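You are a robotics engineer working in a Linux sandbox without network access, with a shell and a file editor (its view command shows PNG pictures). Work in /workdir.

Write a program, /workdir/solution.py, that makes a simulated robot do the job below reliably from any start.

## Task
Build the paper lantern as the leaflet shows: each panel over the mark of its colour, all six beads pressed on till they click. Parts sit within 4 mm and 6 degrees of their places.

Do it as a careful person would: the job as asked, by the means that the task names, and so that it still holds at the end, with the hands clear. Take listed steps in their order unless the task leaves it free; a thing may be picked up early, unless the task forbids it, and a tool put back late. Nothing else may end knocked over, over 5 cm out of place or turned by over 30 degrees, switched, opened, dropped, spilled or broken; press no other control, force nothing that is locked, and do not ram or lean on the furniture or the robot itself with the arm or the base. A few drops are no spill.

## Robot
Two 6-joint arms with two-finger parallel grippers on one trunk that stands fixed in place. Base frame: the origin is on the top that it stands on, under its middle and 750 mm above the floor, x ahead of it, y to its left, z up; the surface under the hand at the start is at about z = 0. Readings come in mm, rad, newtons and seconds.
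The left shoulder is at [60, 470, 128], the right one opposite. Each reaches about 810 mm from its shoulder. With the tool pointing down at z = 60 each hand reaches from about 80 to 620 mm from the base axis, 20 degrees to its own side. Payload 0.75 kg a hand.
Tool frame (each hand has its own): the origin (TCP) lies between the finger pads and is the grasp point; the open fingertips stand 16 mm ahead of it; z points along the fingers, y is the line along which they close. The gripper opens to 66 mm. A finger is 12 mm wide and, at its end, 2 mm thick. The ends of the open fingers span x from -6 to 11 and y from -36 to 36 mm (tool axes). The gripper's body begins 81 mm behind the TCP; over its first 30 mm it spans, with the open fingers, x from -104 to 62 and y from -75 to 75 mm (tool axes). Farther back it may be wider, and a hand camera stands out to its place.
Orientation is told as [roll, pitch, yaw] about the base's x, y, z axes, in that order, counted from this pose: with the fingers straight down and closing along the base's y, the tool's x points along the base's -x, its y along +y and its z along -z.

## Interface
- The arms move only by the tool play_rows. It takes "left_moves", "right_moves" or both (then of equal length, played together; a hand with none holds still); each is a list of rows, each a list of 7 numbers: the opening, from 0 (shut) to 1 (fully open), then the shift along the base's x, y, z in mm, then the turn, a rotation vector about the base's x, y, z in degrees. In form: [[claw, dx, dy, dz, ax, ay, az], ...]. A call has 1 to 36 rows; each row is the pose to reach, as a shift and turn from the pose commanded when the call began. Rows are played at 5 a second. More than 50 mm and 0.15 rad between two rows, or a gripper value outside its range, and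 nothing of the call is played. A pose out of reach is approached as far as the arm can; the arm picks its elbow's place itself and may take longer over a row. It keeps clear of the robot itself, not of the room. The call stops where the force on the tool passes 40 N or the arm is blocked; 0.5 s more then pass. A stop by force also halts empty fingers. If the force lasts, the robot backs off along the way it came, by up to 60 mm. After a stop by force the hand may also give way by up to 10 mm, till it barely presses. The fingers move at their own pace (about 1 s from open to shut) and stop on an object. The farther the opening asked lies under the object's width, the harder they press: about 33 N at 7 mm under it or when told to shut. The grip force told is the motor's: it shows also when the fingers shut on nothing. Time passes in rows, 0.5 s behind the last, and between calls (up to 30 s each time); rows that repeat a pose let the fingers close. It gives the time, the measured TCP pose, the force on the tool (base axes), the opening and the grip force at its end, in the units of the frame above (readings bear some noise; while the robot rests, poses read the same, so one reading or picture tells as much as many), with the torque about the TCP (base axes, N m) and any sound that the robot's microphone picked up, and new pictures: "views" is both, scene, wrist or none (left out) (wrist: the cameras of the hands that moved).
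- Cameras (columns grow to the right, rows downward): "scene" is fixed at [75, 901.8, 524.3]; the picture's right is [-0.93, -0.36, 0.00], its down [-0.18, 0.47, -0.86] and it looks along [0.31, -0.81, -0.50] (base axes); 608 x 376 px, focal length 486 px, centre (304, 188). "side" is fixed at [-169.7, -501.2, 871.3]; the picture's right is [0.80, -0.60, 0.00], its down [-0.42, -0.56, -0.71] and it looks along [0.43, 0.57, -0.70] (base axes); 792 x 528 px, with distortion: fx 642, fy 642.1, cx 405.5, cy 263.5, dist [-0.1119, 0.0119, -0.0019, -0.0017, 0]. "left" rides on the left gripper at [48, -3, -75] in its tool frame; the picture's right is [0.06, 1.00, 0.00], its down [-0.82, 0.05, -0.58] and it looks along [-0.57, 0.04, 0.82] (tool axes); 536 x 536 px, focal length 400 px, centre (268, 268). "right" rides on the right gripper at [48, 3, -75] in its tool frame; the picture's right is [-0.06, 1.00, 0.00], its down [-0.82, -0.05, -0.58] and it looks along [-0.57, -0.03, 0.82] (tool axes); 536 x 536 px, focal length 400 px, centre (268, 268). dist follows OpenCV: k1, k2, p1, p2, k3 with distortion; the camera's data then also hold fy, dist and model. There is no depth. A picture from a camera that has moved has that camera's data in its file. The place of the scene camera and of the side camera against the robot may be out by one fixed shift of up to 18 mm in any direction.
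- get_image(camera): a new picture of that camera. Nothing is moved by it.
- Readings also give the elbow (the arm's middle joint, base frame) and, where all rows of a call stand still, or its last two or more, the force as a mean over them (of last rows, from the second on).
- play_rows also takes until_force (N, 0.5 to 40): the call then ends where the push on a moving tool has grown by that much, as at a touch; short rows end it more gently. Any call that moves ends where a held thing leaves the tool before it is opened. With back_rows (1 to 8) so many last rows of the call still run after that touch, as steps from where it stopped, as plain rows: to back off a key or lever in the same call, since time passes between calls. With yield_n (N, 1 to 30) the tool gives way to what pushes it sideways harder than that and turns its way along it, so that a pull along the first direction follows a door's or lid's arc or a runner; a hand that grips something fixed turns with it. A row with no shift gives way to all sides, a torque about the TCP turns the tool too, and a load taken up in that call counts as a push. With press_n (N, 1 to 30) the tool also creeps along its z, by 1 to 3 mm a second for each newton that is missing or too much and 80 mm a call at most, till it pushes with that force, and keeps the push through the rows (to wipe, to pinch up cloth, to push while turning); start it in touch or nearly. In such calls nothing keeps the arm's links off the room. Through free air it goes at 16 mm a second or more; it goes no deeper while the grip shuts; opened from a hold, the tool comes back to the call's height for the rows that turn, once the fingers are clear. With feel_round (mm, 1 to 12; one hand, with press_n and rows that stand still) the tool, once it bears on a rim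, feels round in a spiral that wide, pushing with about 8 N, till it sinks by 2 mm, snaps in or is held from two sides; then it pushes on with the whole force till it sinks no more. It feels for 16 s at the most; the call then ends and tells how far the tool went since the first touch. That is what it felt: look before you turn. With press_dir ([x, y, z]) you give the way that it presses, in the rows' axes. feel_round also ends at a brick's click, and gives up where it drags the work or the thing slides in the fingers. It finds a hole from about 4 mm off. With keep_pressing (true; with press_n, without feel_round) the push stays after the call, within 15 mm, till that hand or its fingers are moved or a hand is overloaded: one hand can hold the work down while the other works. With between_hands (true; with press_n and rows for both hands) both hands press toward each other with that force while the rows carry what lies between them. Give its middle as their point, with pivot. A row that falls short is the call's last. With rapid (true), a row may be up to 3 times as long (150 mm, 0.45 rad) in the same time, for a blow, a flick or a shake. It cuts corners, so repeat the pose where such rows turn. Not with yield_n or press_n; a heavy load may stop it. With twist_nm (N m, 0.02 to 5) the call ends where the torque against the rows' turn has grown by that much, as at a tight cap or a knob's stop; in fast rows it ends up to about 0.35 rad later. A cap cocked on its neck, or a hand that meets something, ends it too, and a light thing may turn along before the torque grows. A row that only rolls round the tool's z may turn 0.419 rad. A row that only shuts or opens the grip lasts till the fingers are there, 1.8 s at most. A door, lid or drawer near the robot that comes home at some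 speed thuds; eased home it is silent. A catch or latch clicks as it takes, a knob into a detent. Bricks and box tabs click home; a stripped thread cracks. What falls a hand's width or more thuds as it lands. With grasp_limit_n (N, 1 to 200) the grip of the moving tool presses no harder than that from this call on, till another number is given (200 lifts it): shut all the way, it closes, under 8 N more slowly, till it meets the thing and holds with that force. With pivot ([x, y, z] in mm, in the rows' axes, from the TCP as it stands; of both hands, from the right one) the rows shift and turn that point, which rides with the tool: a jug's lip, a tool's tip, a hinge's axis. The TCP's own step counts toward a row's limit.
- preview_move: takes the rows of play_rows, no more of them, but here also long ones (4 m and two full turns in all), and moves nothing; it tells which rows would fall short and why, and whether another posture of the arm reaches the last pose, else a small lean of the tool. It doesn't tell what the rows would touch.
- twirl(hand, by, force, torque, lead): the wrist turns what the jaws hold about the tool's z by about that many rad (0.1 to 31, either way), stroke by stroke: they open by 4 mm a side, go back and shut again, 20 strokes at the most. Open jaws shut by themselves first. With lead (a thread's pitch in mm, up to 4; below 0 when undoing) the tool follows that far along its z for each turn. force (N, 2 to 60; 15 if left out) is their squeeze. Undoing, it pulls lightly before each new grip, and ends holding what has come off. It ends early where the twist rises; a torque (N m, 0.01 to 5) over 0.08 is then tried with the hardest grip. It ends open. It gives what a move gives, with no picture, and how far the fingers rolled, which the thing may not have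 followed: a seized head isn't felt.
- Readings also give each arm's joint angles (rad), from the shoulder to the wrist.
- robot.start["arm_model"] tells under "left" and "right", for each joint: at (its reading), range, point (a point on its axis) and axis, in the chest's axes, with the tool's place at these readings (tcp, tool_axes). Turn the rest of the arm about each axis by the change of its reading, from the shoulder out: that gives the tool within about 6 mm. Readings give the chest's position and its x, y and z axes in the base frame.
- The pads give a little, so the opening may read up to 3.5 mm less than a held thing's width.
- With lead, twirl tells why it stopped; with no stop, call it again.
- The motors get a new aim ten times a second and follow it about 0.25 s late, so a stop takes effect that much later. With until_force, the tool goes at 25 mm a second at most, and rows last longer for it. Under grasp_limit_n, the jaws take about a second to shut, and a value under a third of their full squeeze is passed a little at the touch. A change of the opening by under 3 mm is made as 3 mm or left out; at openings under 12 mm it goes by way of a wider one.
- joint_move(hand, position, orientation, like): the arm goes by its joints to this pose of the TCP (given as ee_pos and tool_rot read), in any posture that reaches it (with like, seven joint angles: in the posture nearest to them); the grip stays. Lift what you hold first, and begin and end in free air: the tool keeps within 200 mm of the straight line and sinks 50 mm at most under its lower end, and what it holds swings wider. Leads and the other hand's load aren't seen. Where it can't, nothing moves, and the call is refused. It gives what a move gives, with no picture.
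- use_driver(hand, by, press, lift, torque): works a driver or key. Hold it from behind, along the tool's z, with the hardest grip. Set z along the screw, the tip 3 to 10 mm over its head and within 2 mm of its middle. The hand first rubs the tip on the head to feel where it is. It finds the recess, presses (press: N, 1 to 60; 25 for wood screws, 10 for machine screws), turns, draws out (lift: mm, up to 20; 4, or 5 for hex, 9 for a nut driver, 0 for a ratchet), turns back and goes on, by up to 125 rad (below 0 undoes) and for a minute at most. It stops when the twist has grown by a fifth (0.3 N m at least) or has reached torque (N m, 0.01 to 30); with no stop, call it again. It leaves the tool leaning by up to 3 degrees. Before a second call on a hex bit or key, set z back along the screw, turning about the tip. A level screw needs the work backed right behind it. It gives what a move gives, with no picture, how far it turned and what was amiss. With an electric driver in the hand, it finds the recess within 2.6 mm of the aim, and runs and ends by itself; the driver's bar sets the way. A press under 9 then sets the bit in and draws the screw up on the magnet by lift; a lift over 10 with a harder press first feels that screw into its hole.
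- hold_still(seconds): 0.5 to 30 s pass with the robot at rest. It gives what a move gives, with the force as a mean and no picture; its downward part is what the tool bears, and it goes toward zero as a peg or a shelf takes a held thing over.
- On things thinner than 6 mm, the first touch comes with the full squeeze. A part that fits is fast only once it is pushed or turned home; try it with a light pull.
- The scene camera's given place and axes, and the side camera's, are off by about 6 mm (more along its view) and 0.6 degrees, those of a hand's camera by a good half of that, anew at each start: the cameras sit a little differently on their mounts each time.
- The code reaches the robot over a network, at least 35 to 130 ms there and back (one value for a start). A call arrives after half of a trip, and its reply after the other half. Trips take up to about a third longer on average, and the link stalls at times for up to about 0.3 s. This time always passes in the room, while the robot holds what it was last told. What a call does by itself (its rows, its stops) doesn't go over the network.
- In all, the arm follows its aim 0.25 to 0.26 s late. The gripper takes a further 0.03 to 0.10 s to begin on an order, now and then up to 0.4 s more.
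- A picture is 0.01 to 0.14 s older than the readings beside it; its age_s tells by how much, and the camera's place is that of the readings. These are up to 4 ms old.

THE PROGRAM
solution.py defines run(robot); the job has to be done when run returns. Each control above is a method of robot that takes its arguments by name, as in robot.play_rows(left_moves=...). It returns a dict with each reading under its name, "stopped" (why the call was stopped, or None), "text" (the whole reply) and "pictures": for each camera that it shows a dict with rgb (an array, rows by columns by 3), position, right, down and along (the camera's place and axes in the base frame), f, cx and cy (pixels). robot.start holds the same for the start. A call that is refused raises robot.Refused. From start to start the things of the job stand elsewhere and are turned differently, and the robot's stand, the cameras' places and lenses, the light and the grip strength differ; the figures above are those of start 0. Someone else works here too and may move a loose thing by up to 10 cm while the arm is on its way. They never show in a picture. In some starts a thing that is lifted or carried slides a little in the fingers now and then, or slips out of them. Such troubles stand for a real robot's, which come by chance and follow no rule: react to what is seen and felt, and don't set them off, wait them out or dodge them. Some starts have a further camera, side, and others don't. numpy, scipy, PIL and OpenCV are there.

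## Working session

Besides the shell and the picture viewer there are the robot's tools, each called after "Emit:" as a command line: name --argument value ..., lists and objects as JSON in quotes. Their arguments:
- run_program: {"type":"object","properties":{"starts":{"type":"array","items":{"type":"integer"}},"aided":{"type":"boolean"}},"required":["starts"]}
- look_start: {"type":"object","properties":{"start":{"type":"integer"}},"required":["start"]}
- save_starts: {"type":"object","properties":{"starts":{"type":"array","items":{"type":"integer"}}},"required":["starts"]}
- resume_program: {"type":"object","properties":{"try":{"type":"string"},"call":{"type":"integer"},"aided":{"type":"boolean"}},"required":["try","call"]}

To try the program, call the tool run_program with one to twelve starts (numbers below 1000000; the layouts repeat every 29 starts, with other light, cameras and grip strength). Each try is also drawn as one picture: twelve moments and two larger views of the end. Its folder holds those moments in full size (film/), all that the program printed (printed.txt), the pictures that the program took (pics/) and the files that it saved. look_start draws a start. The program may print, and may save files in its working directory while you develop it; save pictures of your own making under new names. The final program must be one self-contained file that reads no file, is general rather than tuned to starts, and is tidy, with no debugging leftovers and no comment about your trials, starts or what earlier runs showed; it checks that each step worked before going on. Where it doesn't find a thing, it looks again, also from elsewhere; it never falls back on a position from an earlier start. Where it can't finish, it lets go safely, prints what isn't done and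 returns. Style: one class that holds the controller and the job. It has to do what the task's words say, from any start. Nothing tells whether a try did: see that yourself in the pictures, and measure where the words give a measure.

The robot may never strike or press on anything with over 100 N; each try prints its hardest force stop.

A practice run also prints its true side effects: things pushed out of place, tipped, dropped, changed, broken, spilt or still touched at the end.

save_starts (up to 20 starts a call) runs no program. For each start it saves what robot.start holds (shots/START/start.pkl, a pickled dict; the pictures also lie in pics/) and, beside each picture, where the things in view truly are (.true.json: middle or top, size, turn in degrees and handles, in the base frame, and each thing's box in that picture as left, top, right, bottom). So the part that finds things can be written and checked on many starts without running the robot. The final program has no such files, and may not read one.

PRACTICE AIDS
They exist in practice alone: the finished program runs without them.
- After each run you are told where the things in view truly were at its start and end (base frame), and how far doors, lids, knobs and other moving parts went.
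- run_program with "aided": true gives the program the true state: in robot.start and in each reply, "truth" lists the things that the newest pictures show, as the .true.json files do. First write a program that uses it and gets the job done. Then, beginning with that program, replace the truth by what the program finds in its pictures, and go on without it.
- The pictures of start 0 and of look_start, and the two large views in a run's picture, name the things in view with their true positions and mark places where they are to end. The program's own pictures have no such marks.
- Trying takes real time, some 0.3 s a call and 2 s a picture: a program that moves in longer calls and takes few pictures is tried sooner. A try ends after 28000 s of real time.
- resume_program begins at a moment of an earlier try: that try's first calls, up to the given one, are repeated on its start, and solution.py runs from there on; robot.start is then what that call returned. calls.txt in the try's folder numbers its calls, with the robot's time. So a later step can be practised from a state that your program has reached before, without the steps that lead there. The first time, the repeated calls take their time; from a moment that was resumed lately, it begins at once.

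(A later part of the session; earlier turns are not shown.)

Emit:
run_program --starts '[0,29,12]' --aided true

```text
start 0: the program ran to its end; ended at 75 s after 71 calls; force stops 0; side effects: none; picture: runs/005_start0/film.png
truly, at the start (base frame, mm): lantern base middle [234.0, 203.0, 20.0], turned -173.0 degrees; bamboo post middle [470.0, 505.0, 90.0], turned -90.0 degrees; bamboo post middle [470.0, 430.0, 90.0], turned -90.0 degrees; bamboo post middle [470.0, 355.0, 90.0], turned -90.0 degrees; bamboo post middle [410.0, 505.0, 90.0], turned -90.0 degrees; bamboo post middle [410.0, 430.0, 90.0], turned -90.0 degrees; bamboo post middle [410.0, 355.0, 90.0], turned -90.0 degrees; battery candle middle [300.0, 439.0, 42.0], turned -79.0 degrees; lantern roof middle [239.0, -147.0, 30.0], turned 104.0 degrees; red lantern panel middle [468.0, -69.0, 84.0], turned -90.0 degrees; yellow lantern panel middle [422.0, -69.0, 84.0], turned -90.0 degrees; green lantern panel middle [376.0, -69.0, 84.0], turned -90.0 degrees; red lantern panel middle [422.0, -159.0, 84.0], turned -90.0 degrees; yellow lantern panel middle [376.0, -159.0, 84.0], turned -90.0 degrees; green lantern panel middle [468.0, -159.0, 84.0], turned -90.0 degrees; gold bead middle [358.0, 330.0, 18.0], turned 153.0 degrees
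truly, at the end (base frame, mm): lantern base middle [234.0, 203.0, 20.0], turned -173.0 degrees; bamboo post middle [470.0, 505.0, 90.0], turned -90.0 degrees; bamboo post middle [470.0, 430.0, 90.0], turned -90.0 degrees; bamboo post middle [470.0, 355.0, 90.0], turned -90.0 degrees; bamboo post middle [410.0, 505.0, 90.0], turned -90.0 degrees; bamboo post middle [410.0, 430.0, 90.0], turned -90.0 degrees; bamboo post middle [410.0, 355.0, 90.0], turned -90.0 degrees; battery candle middle [300.0, 439.0, 42.0], turned -79.0 degrees; lantern roof middle [239.0, -147.0, 30.0], turned 104.0 degrees; red lantern panel middle [468.0, -69.0, 84.0], turned -90.0 degrees; yellow lantern panel middle [422.0, -69.0, 84.0], turned -90.0 degrees; green lantern panel middle [376.0, -69.0, 84.0], turned -90.0 degrees; red lantern panel middle [422.0, -159.0, 84.0], turned -90.0 degrees; yellow lantern panel middle [376.0, -159.0, 84.0], turned -90.0 degrees; green lantern panel middle [468.0, -159.0, 84.0], turned -90.0 degrees; gold bead middle [358.0, 330.0, 18.0], turned 153.0 degrees
/workdir/runs/005_start0 True 2
right [184.46203477  18.12179685 304.4       ] None time: 71.6
left_ee_pos: [285.6, 433.1, 258.3]
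left_tool_rot: [-0.005, 0.002, 0.0]
left_ft_force: [-1.6, -0.4, -1.4]
left_torque: [-0.02, -0.03, -0.01]
left_opening: 65.9
left_grasp_force: 0.1
left_joi
time: 74.9
left_ee_pos: [285.7, 433.1, 258.4]
left_tool_rot: [-0.005, 0.002, 0.0]
left_ft_force: [-1.6, 0.5, -0.4]
left_torque: [-0.01, -0.02, -0.01]
left_opening: 65.9
left_grasp_force: 0.2
left_joint angles: [0.157, -0.426, 0.0, 1.888, 0.005, 1.679, 0.159]
left_elbow: [-9.1, 481.1, 426.0]
right_ee_pos: [197.3, 16.5, 125.5]
right_tool_rot: [0.007, -0.464, 1.293]
right_ft_force: [0.7, 0.2, 2.0]
right_torque: [-0.1, 0.05, -0.05]
right_opening: 66.0
right_grasp_force: 0.1
right_joint angles: [1.293, 0.255, 0.0, 1.653, 0.009, 0.771, -0.007]
right_elbow: [96.0, -342.1, 402.9]
right joints allow a turn about the tool's z of: [2.967, -2.967]
chest position: [-0.1, 0.0, 128.1]
chest axes: [[1.0, 0.0, 0.0], [0.0, 1.0, 0.0], [0.0, 0.0, 1.0]]

start 29: the program ran to its end; ended at 77 s after 71 calls; force stops 0; side effects: none; picture: runs/005_start29/film.png
truly, at the start (base frame, mm): lantern base middle [234.0, 203.0, 20.0], turned -173.0 degrees; bamboo post middle [470.0, 505.0, 90.0], turned -90.0 degrees; bamboo post middle [470.0, 430.0, 90.0], turned -90.0 degrees; bamboo post middle [470.0, 355.0, 90.0], turned -90.0 degrees; bamboo post middle [410.0, 505.0, 90.0], turned -90.0 degrees; bamboo post middle [410.0, 430.0, 90.0], turned -90.0 degrees; bamboo post middle [410.0, 355.0, 90.0], turned -90.0 degrees; battery candle middle [300.0, 439.0, 42.0], turned -79.0 degrees; lantern roof middle [239.0, -147.0, 30.0], turned 104.0 degrees; red lantern panel middle [468.0, -69.0, 84.0], turned -90.0 degrees; yellow lantern panel middle [422.0, -69.0, 84.0], turned -90.0 degrees; green lantern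 panel middle [376.0, -69.0, 84.0], turned -90.0 degrees; red lantern panel middle [422.0, -159.0, 84.0], turned -90.0 degrees; yellow lantern panel middle [376.0, -159.0, 84.0], turned -90.0 degrees; green lantern panel middle [468.0, -159.0, 84.0], turned -90.0 degrees; gold bead middle [358.0, 330.0, 18.0], turned 153.0 degrees
truly, at the end (base frame, mm): lantern base middle [234.0, 203.0, 20.0], turned -173.0 degrees; bamboo post middle [470.0, 505.0, 90.0], turned -90.0 degrees; bamboo post middle [470.0, 430.0, 90.0], turned -90.0 degrees; bamboo post middle [470.0, 355.0, 90.0], turned -90.0 degrees; bamboo post middle [410.0, 505.0, 90.0], turned -90.0 degrees; bamboo post middle [410.0, 430.0, 90.0], turned -90.0 degrees; bamboo post middle [410.0, 355.0, 90.0], turned -90.0 degrees; battery candle middle [300.0, 439.0, 42.0], turned -79.0 degrees; lantern roof middle [239.0, -147.0, 30.0], turned 104.0 degrees; red lantern panel middle [468.0, -69.0, 84.0], turned -90.0 degrees; yellow lantern panel middle [422.0, -69.0, 84.0], turned -90.0 degrees; green lantern panel middle [376.0, -69.0, 84.0], turned -90.0 degrees; red lantern panel middle [422.0, -159.0, 84.0], turned -90.0 degrees; yellow lantern panel middle [376.0, -159.0, 84.0], turned -90.0 degrees; green lantern panel middle [468.0, -159.0, 84.0], turned -90.0 degrees; gold bead middle [358.0, 330.0, 18.0], turned 153.0 degrees
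/workdir/runs/005_start29 True 2
right [184.46203477  18.12179685 304.4       ] None time: 73.3
left_ee_pos: [289.1, 430.8, 262.5]
left_tool_rot: [-0.005, -0.002, 0.003]
left_ft_force: [-1.9, 1.0, -0.5]
left_torque: [-0.05, -0.01, 0.05]
left_opening: 65.9
left_grasp_force: 0.0
left_jo
time: 76.7
left_ee_pos: [289.2, 430.8, 262.5]
left_tool_rot: [-0.005, -0.002, 0.003]
left_ft_force: [-0.3, -0.5, -0.1]
left_torque: [-0.02, 0.0, 0.06]
left_opening: 65.9
left_grasp_force: 0.0
left_joint angles: [0.164, -0.414, 0.0, 1.866, 0.005, 1.688, 0.168]
left_elbow: [-4.9, 481.1, 427.0]
right_ee_pos: [200.1, 17.2, 124.2]
right_tool_rot: [0.005, -0.469, 1.291]
right_ft_force: [0.6, 1.1, 2.3]
right_torque: [-0.1, 0.05, -0.07]
right_opening: 65.9
right_grasp_force: 0.1
right_joint angles: [1.288, 0.257, 0.0, 1.656, 0.01, 0.759, -0.012]
right_elbow: [97.1, -341.0, 402.9]
right joints allow a turn about the tool's z of: [2.967, -2.967]
chest position: [-0.0, 0.2, 128.1]
chest axes: [[1.0, 0.0, 0.0], [0.0, 1.0, 0.0], [0.0, 0.0, 1.0]]

start 12: the program ran to its end; ended at 80 s after 71 calls; force stops 0; side effects: none; picture: runs/005_start12/film.png
truly, at the start (base frame, mm): lantern base middle [295.0, 192.0, 20.0], turned -88.0 degrees; bamboo post middle [470.0, 505.0, 90.0], turned -90.0 degrees; bamboo post middle [470.0, 430.0, 90.0], turned -90.0 degrees; bamboo post middle [470.0, 355.0, 90.0], turned -90.0 degrees; bamboo post middle [410.0, 505.0, 90.0], turned -90.0 degrees; bamboo post middle [410.0, 430.0, 90.0], turned -90.0 degrees; bamboo post middle [410.0, 355.0, 90.0], turned -90.0 degrees; battery candle middle [290.0, 438.0, 42.0], turned -21.0 degrees; lantern roof middle [224.0, -154.0, 30.0], turned 170.0 degrees; red lantern panel middle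 [481.0, -59.0, 84.0], turned -88.0 degrees; yellow lantern panel middle [435.0, -60.0, 84.0], turned -88.0 degrees; green lantern panel middle [389.0, -62.0, 84.0], turned -88.0 degrees; red lantern panel middle [438.0, -150.0, 84.0], turned -88.0 degrees; yellow lantern panel middle [392.0, -152.0, 84.0], turned -88.0 degrees; green lantern panel middle [484.0, -149.0, 84.0], turned -88.0 degrees; gold bead middle [177.0, 513.0, 9.0], turned 95.0 degrees
truly, at the end (base frame, mm): lantern base middle [295.0, 192.0, 20.0], turned -88.0 degrees; bamboo post middle [470.0, 505.0, 90.0], turned -90.0 degrees; bamboo post middle [470.0, 430.0, 90.0], turned -90.0 degrees; bamboo post middle [470.0, 355.0, 90.0], turned -90.0 degrees; bamboo post middle [410.0, 505.0, 90.0], turned -90.0 degrees; bamboo post middle [410.0, 430.0, 90.0], turned -90.0 degrees; bamboo post middle [410.0, 355.0, 90.0], turned -90.0 degrees; battery candle middle [290.0, 438.0, 42.0], turned -21.0 degrees; lantern roof middle [224.0, -154.0, 30.0], turned 170.0 degrees; red lantern panel middle [481.0, -59.0, 84.0], turned -88.0 degrees; yellow lantern panel middle [435.0, -60.0, 84.0], turned -88.0 degrees; green lantern panel middle [389.0, -62.0, 84.0], turned -88.0 degrees; red lantern panel middle [438.0, -150.0, 84.0], turned -88.0 degrees; yellow lantern panel middle [392.0, -152.0, 84.0], turned -88.0 degrees; green lantern panel middle [484.0, -149.0, 84.0], turned -88.0 degrees; gold bead middle [177.0, 513.0, 9.0], turned 95.0 degrees
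/workdir/runs/005_start12 True 2
left [231.71432958 245.10298271 334.30585886] None time: 37.8
left_ee_pos: [232.2, 248.9, 326.0]
left_tool_rot: [-0.009, 0.328, -0.709]
left_ft_force: [-3.0, 5.0, -4.7]
left_torque: [-0.06, -0.03, -0.06]
left_opening: 66.1
left_grasp_force: 0.1
left_j
right [245.46203477   7.12179685 304.4       ] None time: 75.7
left_ee_pos: [286.6, 431.9, 254.5]
left_tool_rot: [-0.005, -0.024, -0.009]
left_ft_force: [-1.3, -1.5, -1.1]
left_torque: [0.0, -0.03, 0.06]
left_opening: 66.1
left_grasp_force: 0.1
left_jo
time: 79.3
left_ee_pos: [286.7, 431.9, 254.6]
left_tool_rot: [-0.005, -0.024, -0.009]
left_ft_force: [-0.6, -1.1, -0.7]
left_torque: [0.02, -0.04, 0.07]
left_opening: 66.1
left_grasp_force: 0.0
left_joint angles: [0.166, -0.438, 0.0, 1.911, 0.002, 1.644, 0.155]
left_elbow: [-11.9, 482.2, 425.0]
right_ee_pos: [248.0, 2.4, 123.1]
right_tool_rot: [0.008, -0.475, 1.292]
right_ft_force: [-0.9, 1.4, 2.2]
right_torque: [-0.11, 0.01, -0.02]
right_opening: 66.1
right_grasp_force: 0.1
right_joint angles: [1.166, 0.264, 0.0, 1.653, 0.098, 0.759, -0.183]
right_elbow: [113.1, -345.1, 402.1]
right joints allow a turn about the tool's z of: [3.142, -2.793]
chest position: [0.0, -0.1, 128.1]
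chest axes: [[1.0, 0.0, 0.0], [0.0, 1.0, 0.0], [0.0, 0.0, 1.0]]
```

```bash
cd /workdir; cat > dev.py <<'E'
import cv2, numpy as np, pickle
from scipy.spatial.transform import Rotation as Rot
R0=np.diag([-1.,1,-1])
def RR(rpy): return Rot.from_euler('xyz',rpy).as_matrix()@R0
def load(run): return pickle.load(open(f'/workdir/runs/{run}/log.pkl','rb'))
def shots(L):
    out=[]; last=None
    for n,h,o in L:
        if n in('move','start'): last=o
        else: out.append((n,h,o['pictures'][h],last))
    return out
def sheet(ims,name,cols=3,scale=1):
    ims=[cv2.cvtColor(np.ascontiguousarray(i),cv2.COLOR_RGB2BGR) for i in ims]
    H=max(i.shape[0] for i in ims); W=max(i.shape[1] for i in ims)
    ims=[cv2.copyMakeBorder(i,0,H-i.shape[0],0,W-i.shape[1],0) for i in ims]
    while len(ims)%cols: ims.append(np.zeros_like(ims[0]))
    im=np.vstack([np.hstack(ims[i:i+cols]) for i in range(0,len(ims),cols)])
    if scale!=1: im=cv2.resize(im,None,fx=scale,fy=scale,interpolation=cv2.INTER_AREA if scale<1 else cv2.INTER_CUBIC)
    cv2.imwrite(f'/workdir/v/{name}.png',im)
E
python3 -c "
from dev import *
L=load('005_start0'); S=shots(L)
sheet([p['rgb'] for n,h,p,o in S if n in('open','fing')]+[S[14][2]['rgb'],S[15][2]['rgb']],'a')
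for n,h,o in load('005_start12'):
    if n=='move' and 'short' in o['text']: print([l for l in o['text'].split('\n') if 'short' in l], [k for k in o if k not in L[1][2]])
print([o['left_opening'] for n,h,p,o in S if n in('open','fing')])
"
```

```text
['left hand out of reach, approached as far as the arm can: row 8 (row 8: joint 5 at its end (1 is at the shoulder); short by 7.0 mm and 0.017 rad)'] ['left hand out of reach, approached as far as the arm can']
['right hand out of reach, approached as far as the arm can: row 6 (row 6: joint 5 at its end (1 is at the shoulder); short by 28.0 mm and 0.035 rad)'] ['right hand out of reach, approached as far as the arm can', "right joints allow a turn about the tool's z of"]
[66.0, 40.0, 20.0, 0.0]
```

View /workdir/v/a.png

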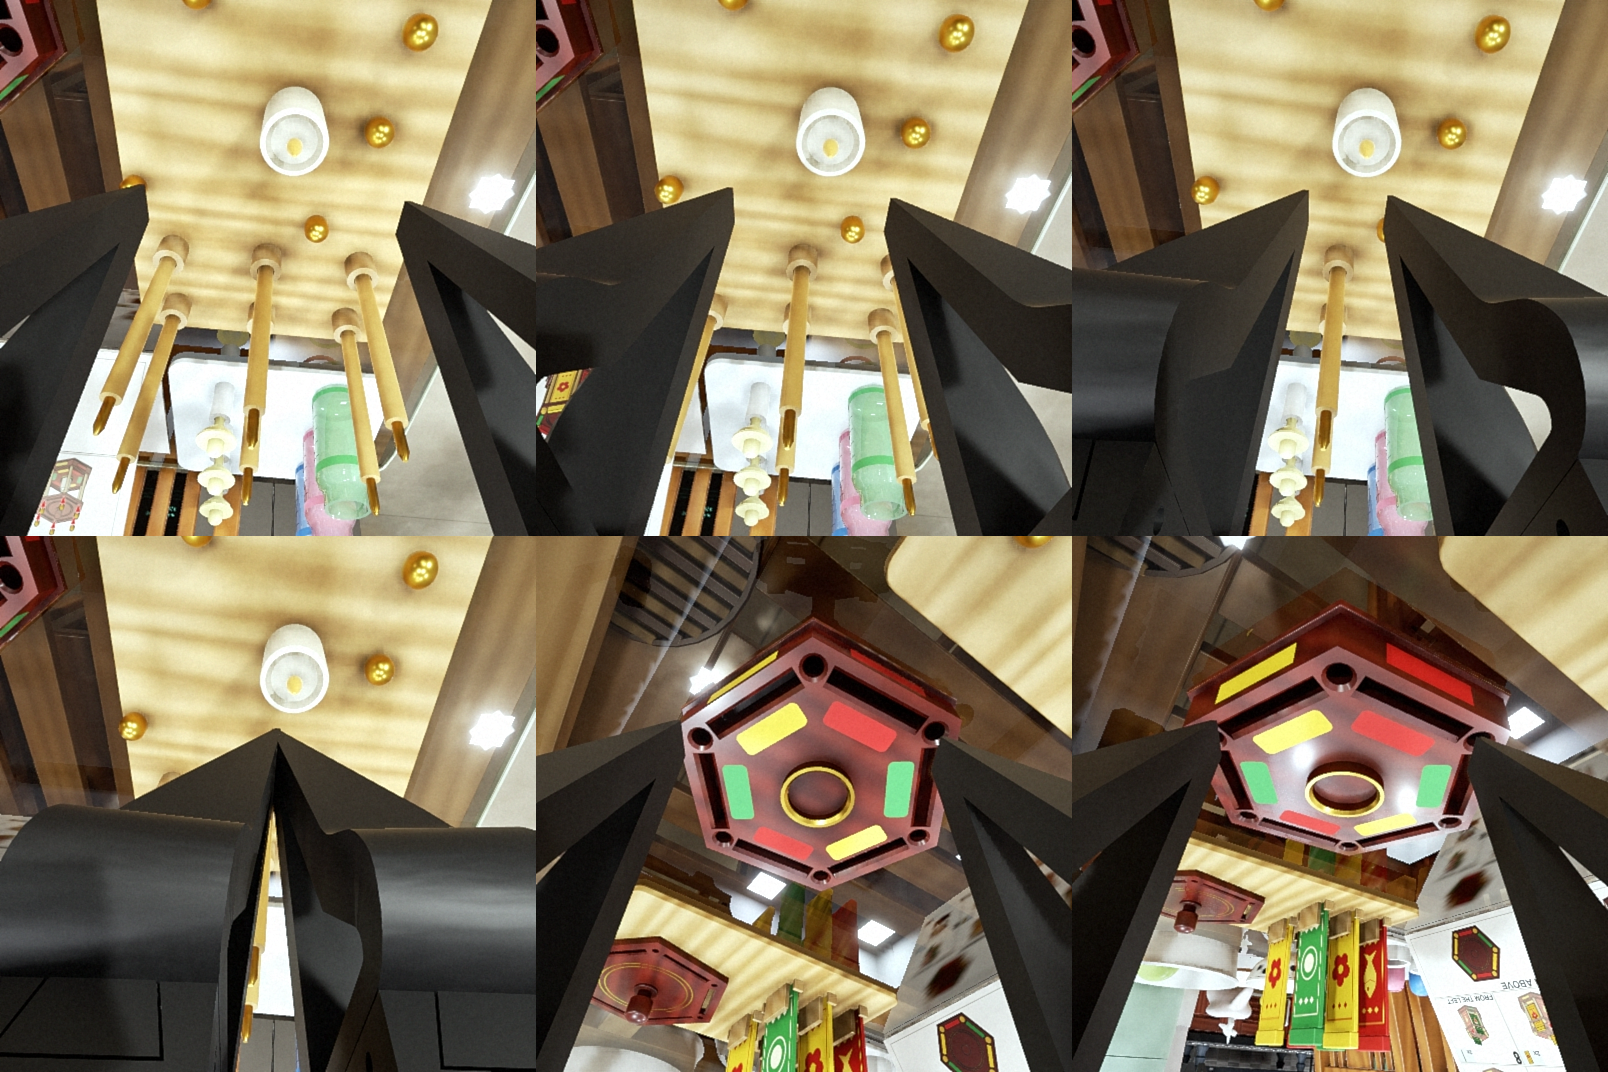

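```bash
cd /workdir; python3 -c "
from dev import *
L=load('005_start0'); S=shots(L)
z=lambda i,x,y,w,k:cv2.resize(S[i][2]['rgb'][y:y+w,x:x+w][::-1,::-1],None,fx=k,fy=k,interpolation=cv2.INTER_CUBIC)
print([(i,s[0]) for i,s in enumerate(S)][17:])
sheet([z(17,68,68,400,2),z(15,68,20,400,2),z(23,68,68,400,2),z(29,68,68,400,2)],'a',2)
"
```

```text
[(17, 'base'), (18, 'open'), (19, 'fing'), (20, 'fing'), (21, 'fing'), (22, 'roof'), (23, 'roof'), (24, 'roof'), (25, 'roof'), (26, 'roof'), (27, 'roof'), (28, 'roof'), (29, 'roof'), (30, 'rbase'), (31, 'rbase'), (32, 'rbase')]
```

View /workdir/v/a.png

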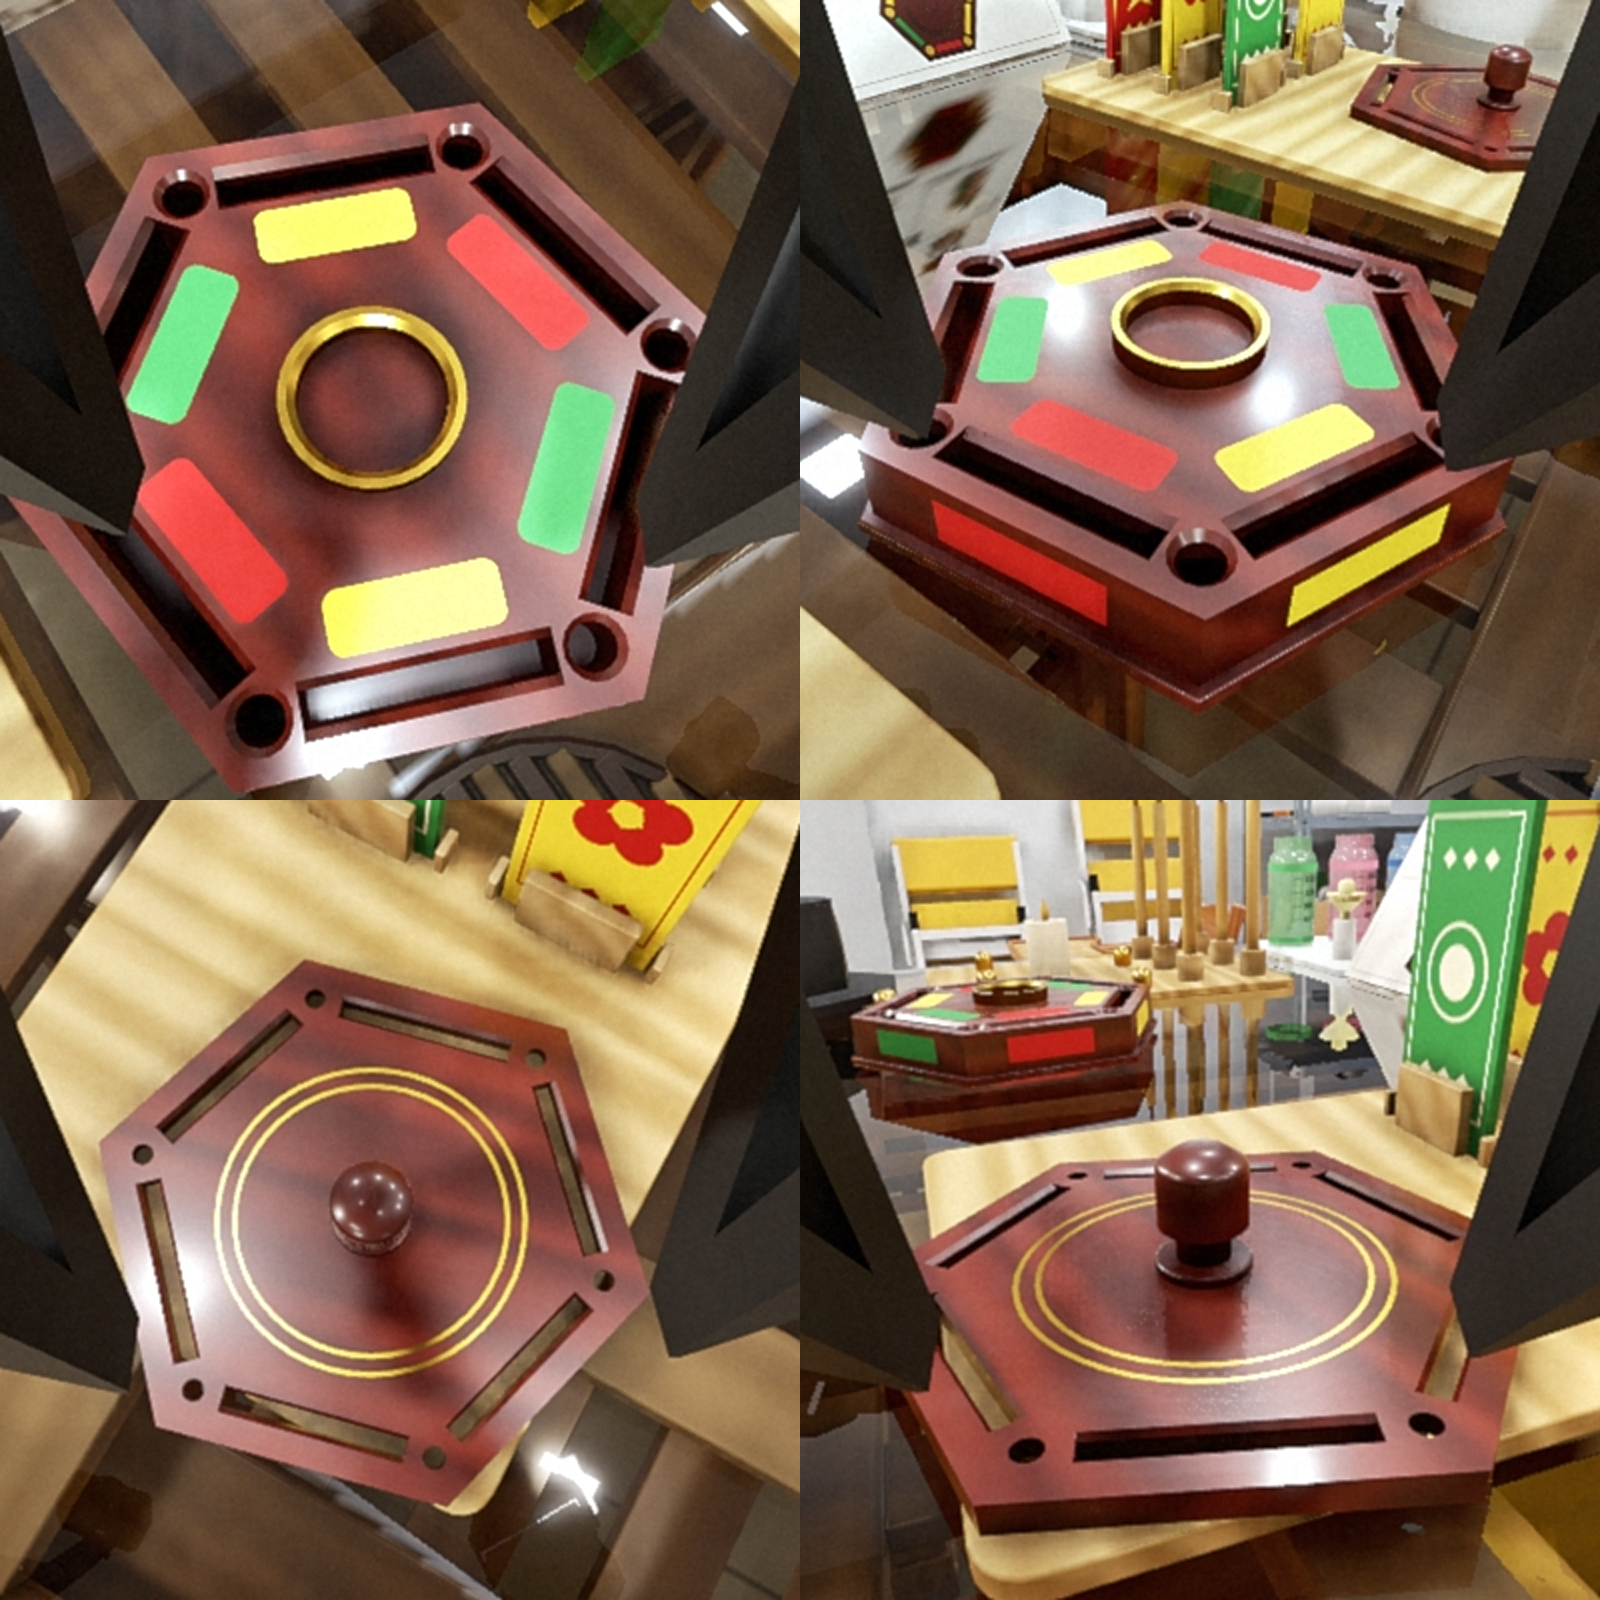

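```bash
cd /workdir; cat > cal1.py <<'E'
from dev import *
from scipy.optimize import least_squares
def cam(p): return np.c_[p['right'],p['down'],p['along']],np.array(p['position'])
def proj(R,t,X,f=400.1,c=267.5):
    Y=(X-t)@R; return Y[:,:2]/Y[:,2:]*f+c
def back(R,t,uv,z,f=400.1):
    d=np.c_[(uv-267.5)/f,np.ones(len(uv))]@R.T; return t+d*((z-t[2])/d[:,2])[:,None]
def Rz(a): return Rot.from_rotvec([0,0,a]).as_matrix()
def blobs(p):
    hsv=cv2.cvtColor(cv2.GaussianBlur(p['rgb'],(0,0),1),cv2.COLOR_RGB2HSV).astype(int); H,S,V=hsv[...,0],hsv[...,1],hsv[...,2]
    R,t=cam(p); out=[]
    for nm,m in (('y',(H>22)&(H<36)&(S>90)&(V>170)),('g',(H>55)&(H<85)&(S>70)&(V>120)),('r',((H<6)|(H>172))&(S>130)&(V>190))):
        cs,_=cv2.findContours(cv2.morphologyEx(m.astype('u1'),cv2.MORPH_OPEN,np.ones((3,3))),cv2.RETR_EXTERNAL,cv2.CHAIN_APPROX_NONE)
        for c in cs:
            if len(c)<30: continue
            P=back(R,t,c[:,0].astype(float),32); (x,y),(a,b),an=cv2.minAreaRect(P[:,:2].astype('f4'))
            if 36<max(a,b)<56 and 12<min(a,b)<24: out.append((nm,np.array([x,y,32]),max(a,b),min(a,b)))
    return out
if __name__=='__main__':
    S=shots(load('005_start0'))
    for i in (2,3,8,17):
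        p=S[i][2]; B=blobs(p); c=np.mean([b[1] for b in B],0)
        print(i,c.round(1),[(b[0],round(np.linalg.norm(b[1]-c),1),round(np.degrees(np.arctan2(*(b[1]-c)[1::-1]))),round(b[2]),round(b[3])) for b in B])
E
python3 cal1.py
```

```text
2 [241.2 215.2  32. ] [('y', np.float64(52.2), -25, 43, 16), ('y', np.float64(52.4), 155, 40, 13), ('g', np.float64(52.6), 35, 43, 16), ('g', np.float64(52.4), -145, 42, 15), ('r', np.float64(52.1), -85, 43, 16), ('r', np.float64(52.3), 95, 44, 16)]
3 [240.3 215.7  32. ] [('y', np.float64(51.9), -26, 44, 16), ('y', np.float64(51.4), 153, 39, 16), ('g', np.float64(52.1), 35, 43, 16), ('g', np.float64(52.9), -145, 42, 15), ('r', np.float64(52.4), -86, 43, 17), ('r', np.float64(52.2), 95, 44, 16)]
8 [244.1 189.6  32. ] [('y', np.float64(175.4), -61, 39, 14), ('y', np.float64(72.1), 139, 43, 16), ('g', np.float64(65.1), 58, 41, 15), ('g', np.float64(50.4), -177, 41, 15), ('r', np.float64(24.3), -100, 43, 16), ('r', np.float64(77.7), 99, 44, 17)]
17 [250.5 208.2  32. ] [('y', np.float64(41.3), -25, 43, 16), ('g', np.float64(47.8), 45, 43, 16), ('g', np.float64(58.1), -154, 42, 15), ('r', np.float64(47.4), -96, 43, 16), ('r', np.float64(57.8), 104, 44, 17)]
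```

```bash
cd /workdir; cat > cal2.py <<'E'
from cal1 import *
from scipy.ndimage import map_coordinates
def circle(cx,cy,z,r,n):
    a=np.arange(n)*2*np.pi/n; return np.c_[cx+r*np.cos(a),cy+r*np.sin(a),np.full(n,z)],np.c_[np.cos(a),np.sin(a),np.zeros(n)]
def rect(cx,z,hx,hy,nx,ny,mx=1,my=1):
    P=[];N=[]
    for s in(1,-1):
        for y in np.linspace(-hy+my,hy-my,ny): P.append([cx+s*hx,y,z]);N.append([s,0,0])
        for x in (np.linspace(-hx+mx,hx-mx,nx) if nx>1 else [0]*nx): P.append([cx+x,s*hy,z]);N.append([0,s,0])
    return np.array(P,float),np.array(N,float)
def siderect(ap,zc,hy,hz):
    P=[];N=[]
    for s in(1,-1):
        for y in np.linspace(-hy+3,hy-3,8): P.append([ap,y,zc+s*hz]);N.append([0,0,s])
        for z in np.linspace(-hz+3,hz-3,4): P.append([ap,s*hy,zc+z]);N.append([0,s,0])
    return np.array(P,float),np.array(N,float)
W={'y':[.3,.7,-.8],'g':[-.6,1,-.2],'r':[1,-.6,-.4],'dark':[-.4,-.3,-.3]}
GB=dict(top=32,ma=52,mx=8,my=22,rr=24.5,rz=40,hr=84,hc=9,sa=72.7,sx=6,sy=31,out=85,sz=17,sh=8,sw=25,sap=85.2)
def base_model(g,cols):
    M=[]
    def add(k,a,PN,w,face=(0,0,1)):
        R=Rz(a); M.append((k,PN[0]@R.T,PN[1]@R.T,np.tile(w,(len(PN[0]),1)),np.tile(R@np.array(face,float),(len(PN[0]),1))))
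    for k in range(6):
        a=np.radians(30+60*k); c=cols[k%3]
        add('mark',a,rect(g['ma'],g['top'],g['mx'],g['my'],3,8,5,5),W[c])
        add('side',a,siderect(g['sap'],g['sz'],g['sw'],g['sh']),W[c],(1,0,0))
        add('hole',a-np.pi/6,circle(g['hr'],0,g['top'],g['hc'],16),W['dark'])
        add('slot',a,rect(g['sa'],g['top'],g['sx'],g['sy'],2,8,3,4),W['dark'])
        y=np.linspace(-42,42,10); add('out',a,(np.c_[np.full(10,g['out']),y,np.full(10,g['top'])],np.tile([1.,0,0],(10,1))),[.6,-.3,.4])
    add('ring',0,circle(0,0,g['rz'],g['rr'],36),W['y'])
    return [np.concatenate([[m[0]]*len(m[1]) for m in M])]+[np.vstack([m[i] for m in M]) for i in (1,2,3,4)]
def search(img,R,t,P,N,w,F,rng):
    u=proj(R,t,P); T=np.cross(F,N); d=proj(R,t,P+T*.1)-u; n=np.c_[d[:,1],-d[:,0]]; n/=np.linalg.norm(n,axis=1)[:,None]
    n*=np.sign(((proj(R,t,P+N*.1)-u)*n).sum(1))[:,None]; d=np.c_[-n[:,1],n[:,0]]
    s=np.arange(-rng-1,rng+1.01,.5); prof=0
    for k in(-1,0,1):
        q=(u+k*d)[:,None]+s[None,:,None]*n[:,None]
        v=cv2.remap(img,q[...,0].astype('f4'),q[...,1].astype('f4'),cv2.INTER_LINEAR,borderMode=cv2.BORDER_REPLICATE); prof=prof+v/3
    f=(prof*w[:,None]).sum(2); g=f[:,:-2]-f[:,2:]; s=s[1:-1]
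    j=(g[:,1:-1]*np.exp(-.5*(s[1:-1]/rng)**2)).argmax(1)+1; i=np.arange(len(j)); a,b,c=g[i,j-1],g[i,j],g[i,j+1]
    off=s[j]+.5*np.clip(.5*(a-c)/np.minimum(a-2*b+c,-1e-6),-1,1)
    v=(t-P); vis=(v*F).sum(1)/np.linalg.norm(v,axis=1)>.25
    ok=vis&(b>8)&(b>=a)&(b>=c)&(u>4).all(1)&(u<531).all(1)&(prof.max(2)[:,[0,-1]].max(1)>60)
    return u+off[:,None]*n,n,ok,b
def upd(R,t,x): return Rot.from_rotvec(x[:3]).as_matrix()@R,t+x[3:6]
def fit(img,R,t,M,rngs=(8,5,3,2),sel=None):
    K,P,N,w,F=M
    for rng in rngs:
        q,n,ok,b=search(img,R,t,P,N,w,F,rng)
        if sel is not None: ok&=np.isin(K,sel)
        r=least_squares(lambda x:((proj(*upd(R,t,x),P[ok])-q[ok])*n[ok]).sum(1),np.zeros(6),loss='cauchy',f_scale=rng/5,x_scale=[.003]*3+[1]*3)
        R,t=upd(R,t,r.x)
    return R,t,(q,n,ok),r.fun
def base_init(p,c,yaw):
    # camera in the base-object frame
    R,t=cam(p); Ro=Rz(yaw); R,t=Ro.T@R,Ro.T@(t-[c[0],c[1],0]); B=blobs(p)
    best=None
    for b in B:
        for k in range(6):
            m=lambda k:np.array([52*np.cos(np.radians(30+60*k)),52*np.sin(np.radians(30+60*k)),32])
            loc=[(bb[0],Ro.T@(bb[1]-[c[0],c[1],0])) for bb in B]; sh=m(k)-Ro.T@(b[1]-[c[0],c[1],0])
            if np.linalg.norm(sh)>40: continue
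            mt=[(j,l) for l in loc for j in range(6) if np.linalg.norm(l[1]+sh-m(j))<12]
            if best is None or len(mt)>len(best[0]): best=(mt,np.mean([m(j)-l[1] for j,l in mt],0))
    cols={j%3:l[0] for j,l in best[0]}
    return R,t+best[1],cols
if __name__=='__main__':
    V=[]; g=dict(GB)
    for run in ('005_start0','005_start29','005_start12'):
        L=load(run); tb=[t for t in L[0][2]['truth'] if 'base' in t['name']][0]; cols=None
        for n,h,p,o in shots(L):
            if n not in('base','rbase'): continue
            try: R,t,cs=base_init(p,tb['centre'],np.radians(tb['yaw']))
            except Exception as e: print('no',run,n); continue
            if cols is None: cols=cs; print(cols)
            img=cv2.GaussianBlur(p['rgb'].astype('f4'),(0,0),.7)
            R,t,_,_=fit(img,R,t,base_model(g,cols),(10,6,4),['mark','ring'])
            V.append(dict(run=run,h=h,p=p,o=o,img=img,R=R,t=t,cols=cols,tb=tb))
    keys=[k for k in g if k not in('top','ma')]
    for it in range(5):
        A=0;bb=0;res=[]
        for v in V:
            M=base_model(g,v['cols']); v['R'],v['t'],(q,n,ok),r=fit(v['img'],v['R'],v['t'],M,(4,2) if it<2 else (2,2))
            def fun(x,gg=g,f=400.1,k1=0):
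                P=base_model(gg,v['cols'])[1] if gg is not g else M[1]
                u=proj(*upd(v['R'],v['t'],x),P[ok],f); d=(u-267.5); u=u+d*k1*(d**2).sum(1)[:,None]/400**2
                return ((u-q[ok])*n[ok]).sum(1)
            z=np.zeros(6); r=fun(z); Jp=np.array([(fun(np.eye(6)[i]*1e-4)-r)/1e-4 for i in range(6)]).T
            Jg=np.array([(fun(z,{**g,k:g[k]+.01})-r)/.01 for k in keys]+[fun(z,f=401.1)-r,fun(z,k1=.01)-r]).T
            w=1/np.sqrt(1+(r/.4)**2); Jp*=w[:,None];Jg*=w[:,None]
            Jg-=Jp@np.linalg.lstsq(Jp,Jg,rcond=None)[0]; A=A+Jg.T@Jg; bb=bb+Jg.T@(r*w); res.append((M[0][ok],r)); v['n']=(np.abs(r)<1).sum()
        d=-np.linalg.solve(A[:-2,:-2],bb[:-2])
        for k,x in zip(keys,d): g[k]+=1.5*x
    print({k:round(float(x),2) for k,x in g.items()},'df,k1%',-np.linalg.solve(A,bb)[-2:])
    K=np.concatenate([r[0] for r in res]); r=np.concatenate([r[1] for r in res])
    print({str(k):((K==k).sum().item(),round(float(np.median(np.abs(r[K==k]))),2)) for k in set(K)})
    for v in V:
        Ro=Rz(np.radians(v['tb']['yaw'])); Rt,tt=Ro@v['R'],Ro@v['t']+[*v['tb']['centre'][:2],0]; Rr,tr=cam(v['p']); v['Rt'],v['tt']=Rt,tt
        Rtool=RR(v['o'][v['h']+'_tool_rot']); tcp=np.array(v['o'][v['h']+'_ee_pos']); tcpt=tt+Rt@Rr.T@(tcp-tr)
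        if v['run']!='005_start12': print(v['run'][4:],v['h'][0],v['n'],np.delete(v['o'][v['h']+'_joint angles'],2).round(1),'rot',np.degrees(Rot.from_matrix(Rt@Rr.T).as_rotvec()).round(1),'tcp',(tcpt-tcp).round(1))
        del v['img']
    pickle.dump((g,V),open('/tmp/V.pkl','wb'))
E
time python3 cal2.py
```

```text
{2: 'y', 0: 'g', 1: 'r'}
{2: 'y', 0: 'g', 1: 'r'}
{2: 'y', 0: 'g', 1: 'r'}
{'top': 32.0, 'ma': 52.0, 'mx': 8.03, 'my': 21.77, 'rr': 23.74, 'rz': 39.42, 'hr': 80.46, 'hc': 7.71, 'sa': 70.91, 'sx': 5.44, 'sy': 30.65, 'out': 83.33, 'sz': 19.99, 'sh': 7.3, 'sw': 24.84, 'sap': 83.56} df,k1% [-1.39562595  0.20598855]
{'hole': (4318, 0.12), 'side': (493, 0.11), 'mark': (7133, 0.1), 'slot': (4034, 0.12), 'out': (2908, 0.09), 'ring': (2023, 0.09)}
start0 l 358 [ 1.3 -0.5  2.1 -0.   1.6  0.8] rot [-2.1  1.3  1.1] tcp [-8.9 -7.4 -1.9]
start0 l 350 [ 1.  -0.1  1.6  0.2  1.9  0.5] rot [-2.3  0.7  1.4] tcp [-6.  -6.7 -2.5]
start0 l 336 [0.9 0.1 1.6 0.2 1.9 0.4] rot [-2.3  0.4  1.8] tcp [-5.8 -5.9 -1.6]
start0 l 328 [ 0.9 -0.1  1.8  0.3  1.6  0.9] rot [-2.3  0.4  1.9] tcp [-4.5 -7.1  0.2]
start0 l 320 [ 1.  -0.1  1.9  0.3  1.4  1.5] rot [-2.3  0.6  1.8] tcp [-3.2 -6.8  1.7]
start0 l 337 [ 1.  -0.1  1.8  0.2  1.4  2. ] rot [-2.3  0.6  1.7] tcp [-2.6 -5.8  1.6]
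start0 l 303 [1.1 0.  1.6 0.1 1.4 2.6] rot [-2.5  0.6  1.3] tcp [-2.8 -3.8  0.7]
start0 l 318 [1.1 0.2 1.5 0.2 1.7 1.6] rot [-2.3  0.7  1.7] tcp [-4.3 -6.4 -0.7]
start0 l 347 [ 0.8 -0.4  2.1  0.3  1.4  0.4] rot [-2.3  0.1  2. ] tcp [-4.6 -7.3  1.6]
start0 l 331 [ 1.  -0.1  1.9 -0.   1.6 -0.1] rot [-2.4  0.6  1.5] tcp [-7.3 -5.5 -1.4]
start0 l 320 [ 1.  -0.1  1.9 -0.1  1.6 -0.6] rot [-2.4  0.6  1.3] tcp [-7.2 -4.2 -2.3]
start0 l 346 [ 0.9 -0.1  1.8 -0.2  1.6 -1.1] rot [-2.4  0.4  1. ] tcp [-6.8 -3.  -2.5]
start0 l 333 [ 0.9 -0.1  1.7 -0.2  1.5 -1.7] rot [-2.4  0.3  0.8] tcp [-6.1 -2.1 -2.3]
start0 l 336 [ 1.1  0.1  1.5 -0.3  2.  -0.7] rot [-2.2  0.9  0.7] tcp [-6.8 -2.6 -4.7]
start0 l 340 [ 1.  -0.4  2.2  0.   1.4 -0.1] rot [-2.4  0.6  1.5] tcp [-7.1 -5.9 -0.6]
start0 l 312 [ 0.9 -0.8  2.6  0.1  1.  -0.2] rot [-2.4  0.4  1.7] tcp [-6.3 -5.7  1.4]
start0 l 318 [ 1.  -0.1  1.4  0.1  2.2  0.4] rot [-2.2  0.6  0.8] tcp [-5.7 -6.7 -3.8]
start0 l 286 [1.  0.  1.9 0.1 1.6 0.3] rot [-2.4  0.4  1.9] tcp [-6.6 -5.5 -0.5]
start0 r 331 [ 1.3  0.7  0.3 -0.   2.2 -0. ] rot [-0.4  0.   2.1] tcp [ 4.1  3.5 -4.4]
start0 r 310 [ 1.3  0.2  1.5  0.   1.2 -0. ] rot [-0.7 -0.4  2.6] tcp [ 5.   4.5 -1.3]
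start0 r 323 [ 1.3  0.3  1.7  0.   0.8 -0. ] rot [-0.7 -0.8  2.7] tcp [ 4.1  4.4 -0.6]
start29 l 368 [ 1.3 -0.5  2.  -0.   1.6  0.8] rot [-2.2  1.2  0.8] tcp [-5.7 -7.9 -7.9]
start29 l 366 [ 1.  -0.1  1.6  0.2  2.   0.5] rot [-2.5  0.6  1.1] tcp [-5.  -6.3 -9.2]
start29 l 333 [0.9 0.1 1.6 0.2 1.9 0.4] rot [-2.5  0.4  1.5] tcp [-5.4 -5.  -8.4]
start29 l 336 [ 0.9 -0.1  1.8  0.3  1.6  0.9] rot [-2.4  0.4  1.6] tcp [-4.  -5.5 -6.3]
start29 l 361 [ 1.  -0.1  1.8  0.3  1.4  1.5] rot [-2.4  0.6  1.6] tcp [-2.7 -4.3 -5.3]
start29 l 339 [ 1.  -0.1  1.8  0.2  1.4  2.1] rot [-2.4  0.6  1.4] tcp [-2.8 -2.8 -5.2]
start29 l 313 [1.1 0.  1.6 0.1 1.4 2.6] rot [-2.5  0.7  1. ] tcp [-4.2 -0.3 -5.7]
start29 l 315 [1.1 0.2 1.5 0.2 1.7 1.6] rot [-2.4  0.8  1.4] tcp [-3.7 -2.3 -7. ]
start29 l 348 [ 0.8 -0.4  2.1  0.3  1.4  0.4] rot [-2.4  0.1  1.7] tcp [-2.6 -8.2 -5. ]
start29 l 330 [ 1.  -0.1  1.9 -0.   1.6 -0. ] rot [-2.5  0.6  1.2] tcp [-6.2 -6.3 -8.1]
start29 l 335 [ 1.  -0.1  1.9 -0.1  1.6 -0.6] rot [-2.5  0.6  0.9] tcp [-6.9 -5.6 -8.9]
start29 l 350 [ 0.9 -0.1  1.8 -0.2  1.6 -1.1] rot [-2.5  0.5  0.6] tcp [-7.6 -4.6 -9.2]
start29 l 344 [ 0.9 -0.1  1.7 -0.2  1.5 -1.7] rot [-2.5  0.4  0.5] tcp [-8.2 -3.2 -8.8]
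start29 l 361 [ 1.1  0.1  1.5 -0.3  2.  -0.7] rot [-2.4  1.1  0.4] tcp [ -6.6  -2.5 -11.7]
start29 l 336 [ 1.  -0.4  2.2  0.   1.4 -0.1] rot [-2.5  0.5  1.1] tcp [-5.3 -8.5 -6.2]
start29 l 319 [ 0.9 -0.8  2.6  0.1  1.  -0.2] rot [-2.5  0.3  1.4] tcp [-3.4 -9.4 -2.3]
start29 l 331 [ 1.  -0.1  1.4  0.1  2.2  0.4] rot [-2.4  0.7  0.6] tcp [ -4.6  -6.6 -10.5]
start29 l 306 [1.  0.  1.9 0.1 1.6 0.3] rot [-2.5  0.4  1.5] tcp [-5.4 -5.4 -7.1]
start29 r 356 [ 1.3  0.7  0.3 -0.   2.2 -0. ] rot [-0.3 -0.2  2.3] tcp [ 1.7  6.4 -8.2]
start29 r 330 [ 1.3  0.2  1.4  0.   1.2 -0. ] rot [-0.5 -0.8  2.6] tcp [ 2.3  8.2 -4.5]
start29 r 322 [ 1.3  0.3  1.7  0.   0.8 -0. ] rot [-0.6 -1.1  2.7] tcp [ 1.5  8.3 -2.8]
real	0m28.041s
user	0m24.272s
sys	0m0.559s
```

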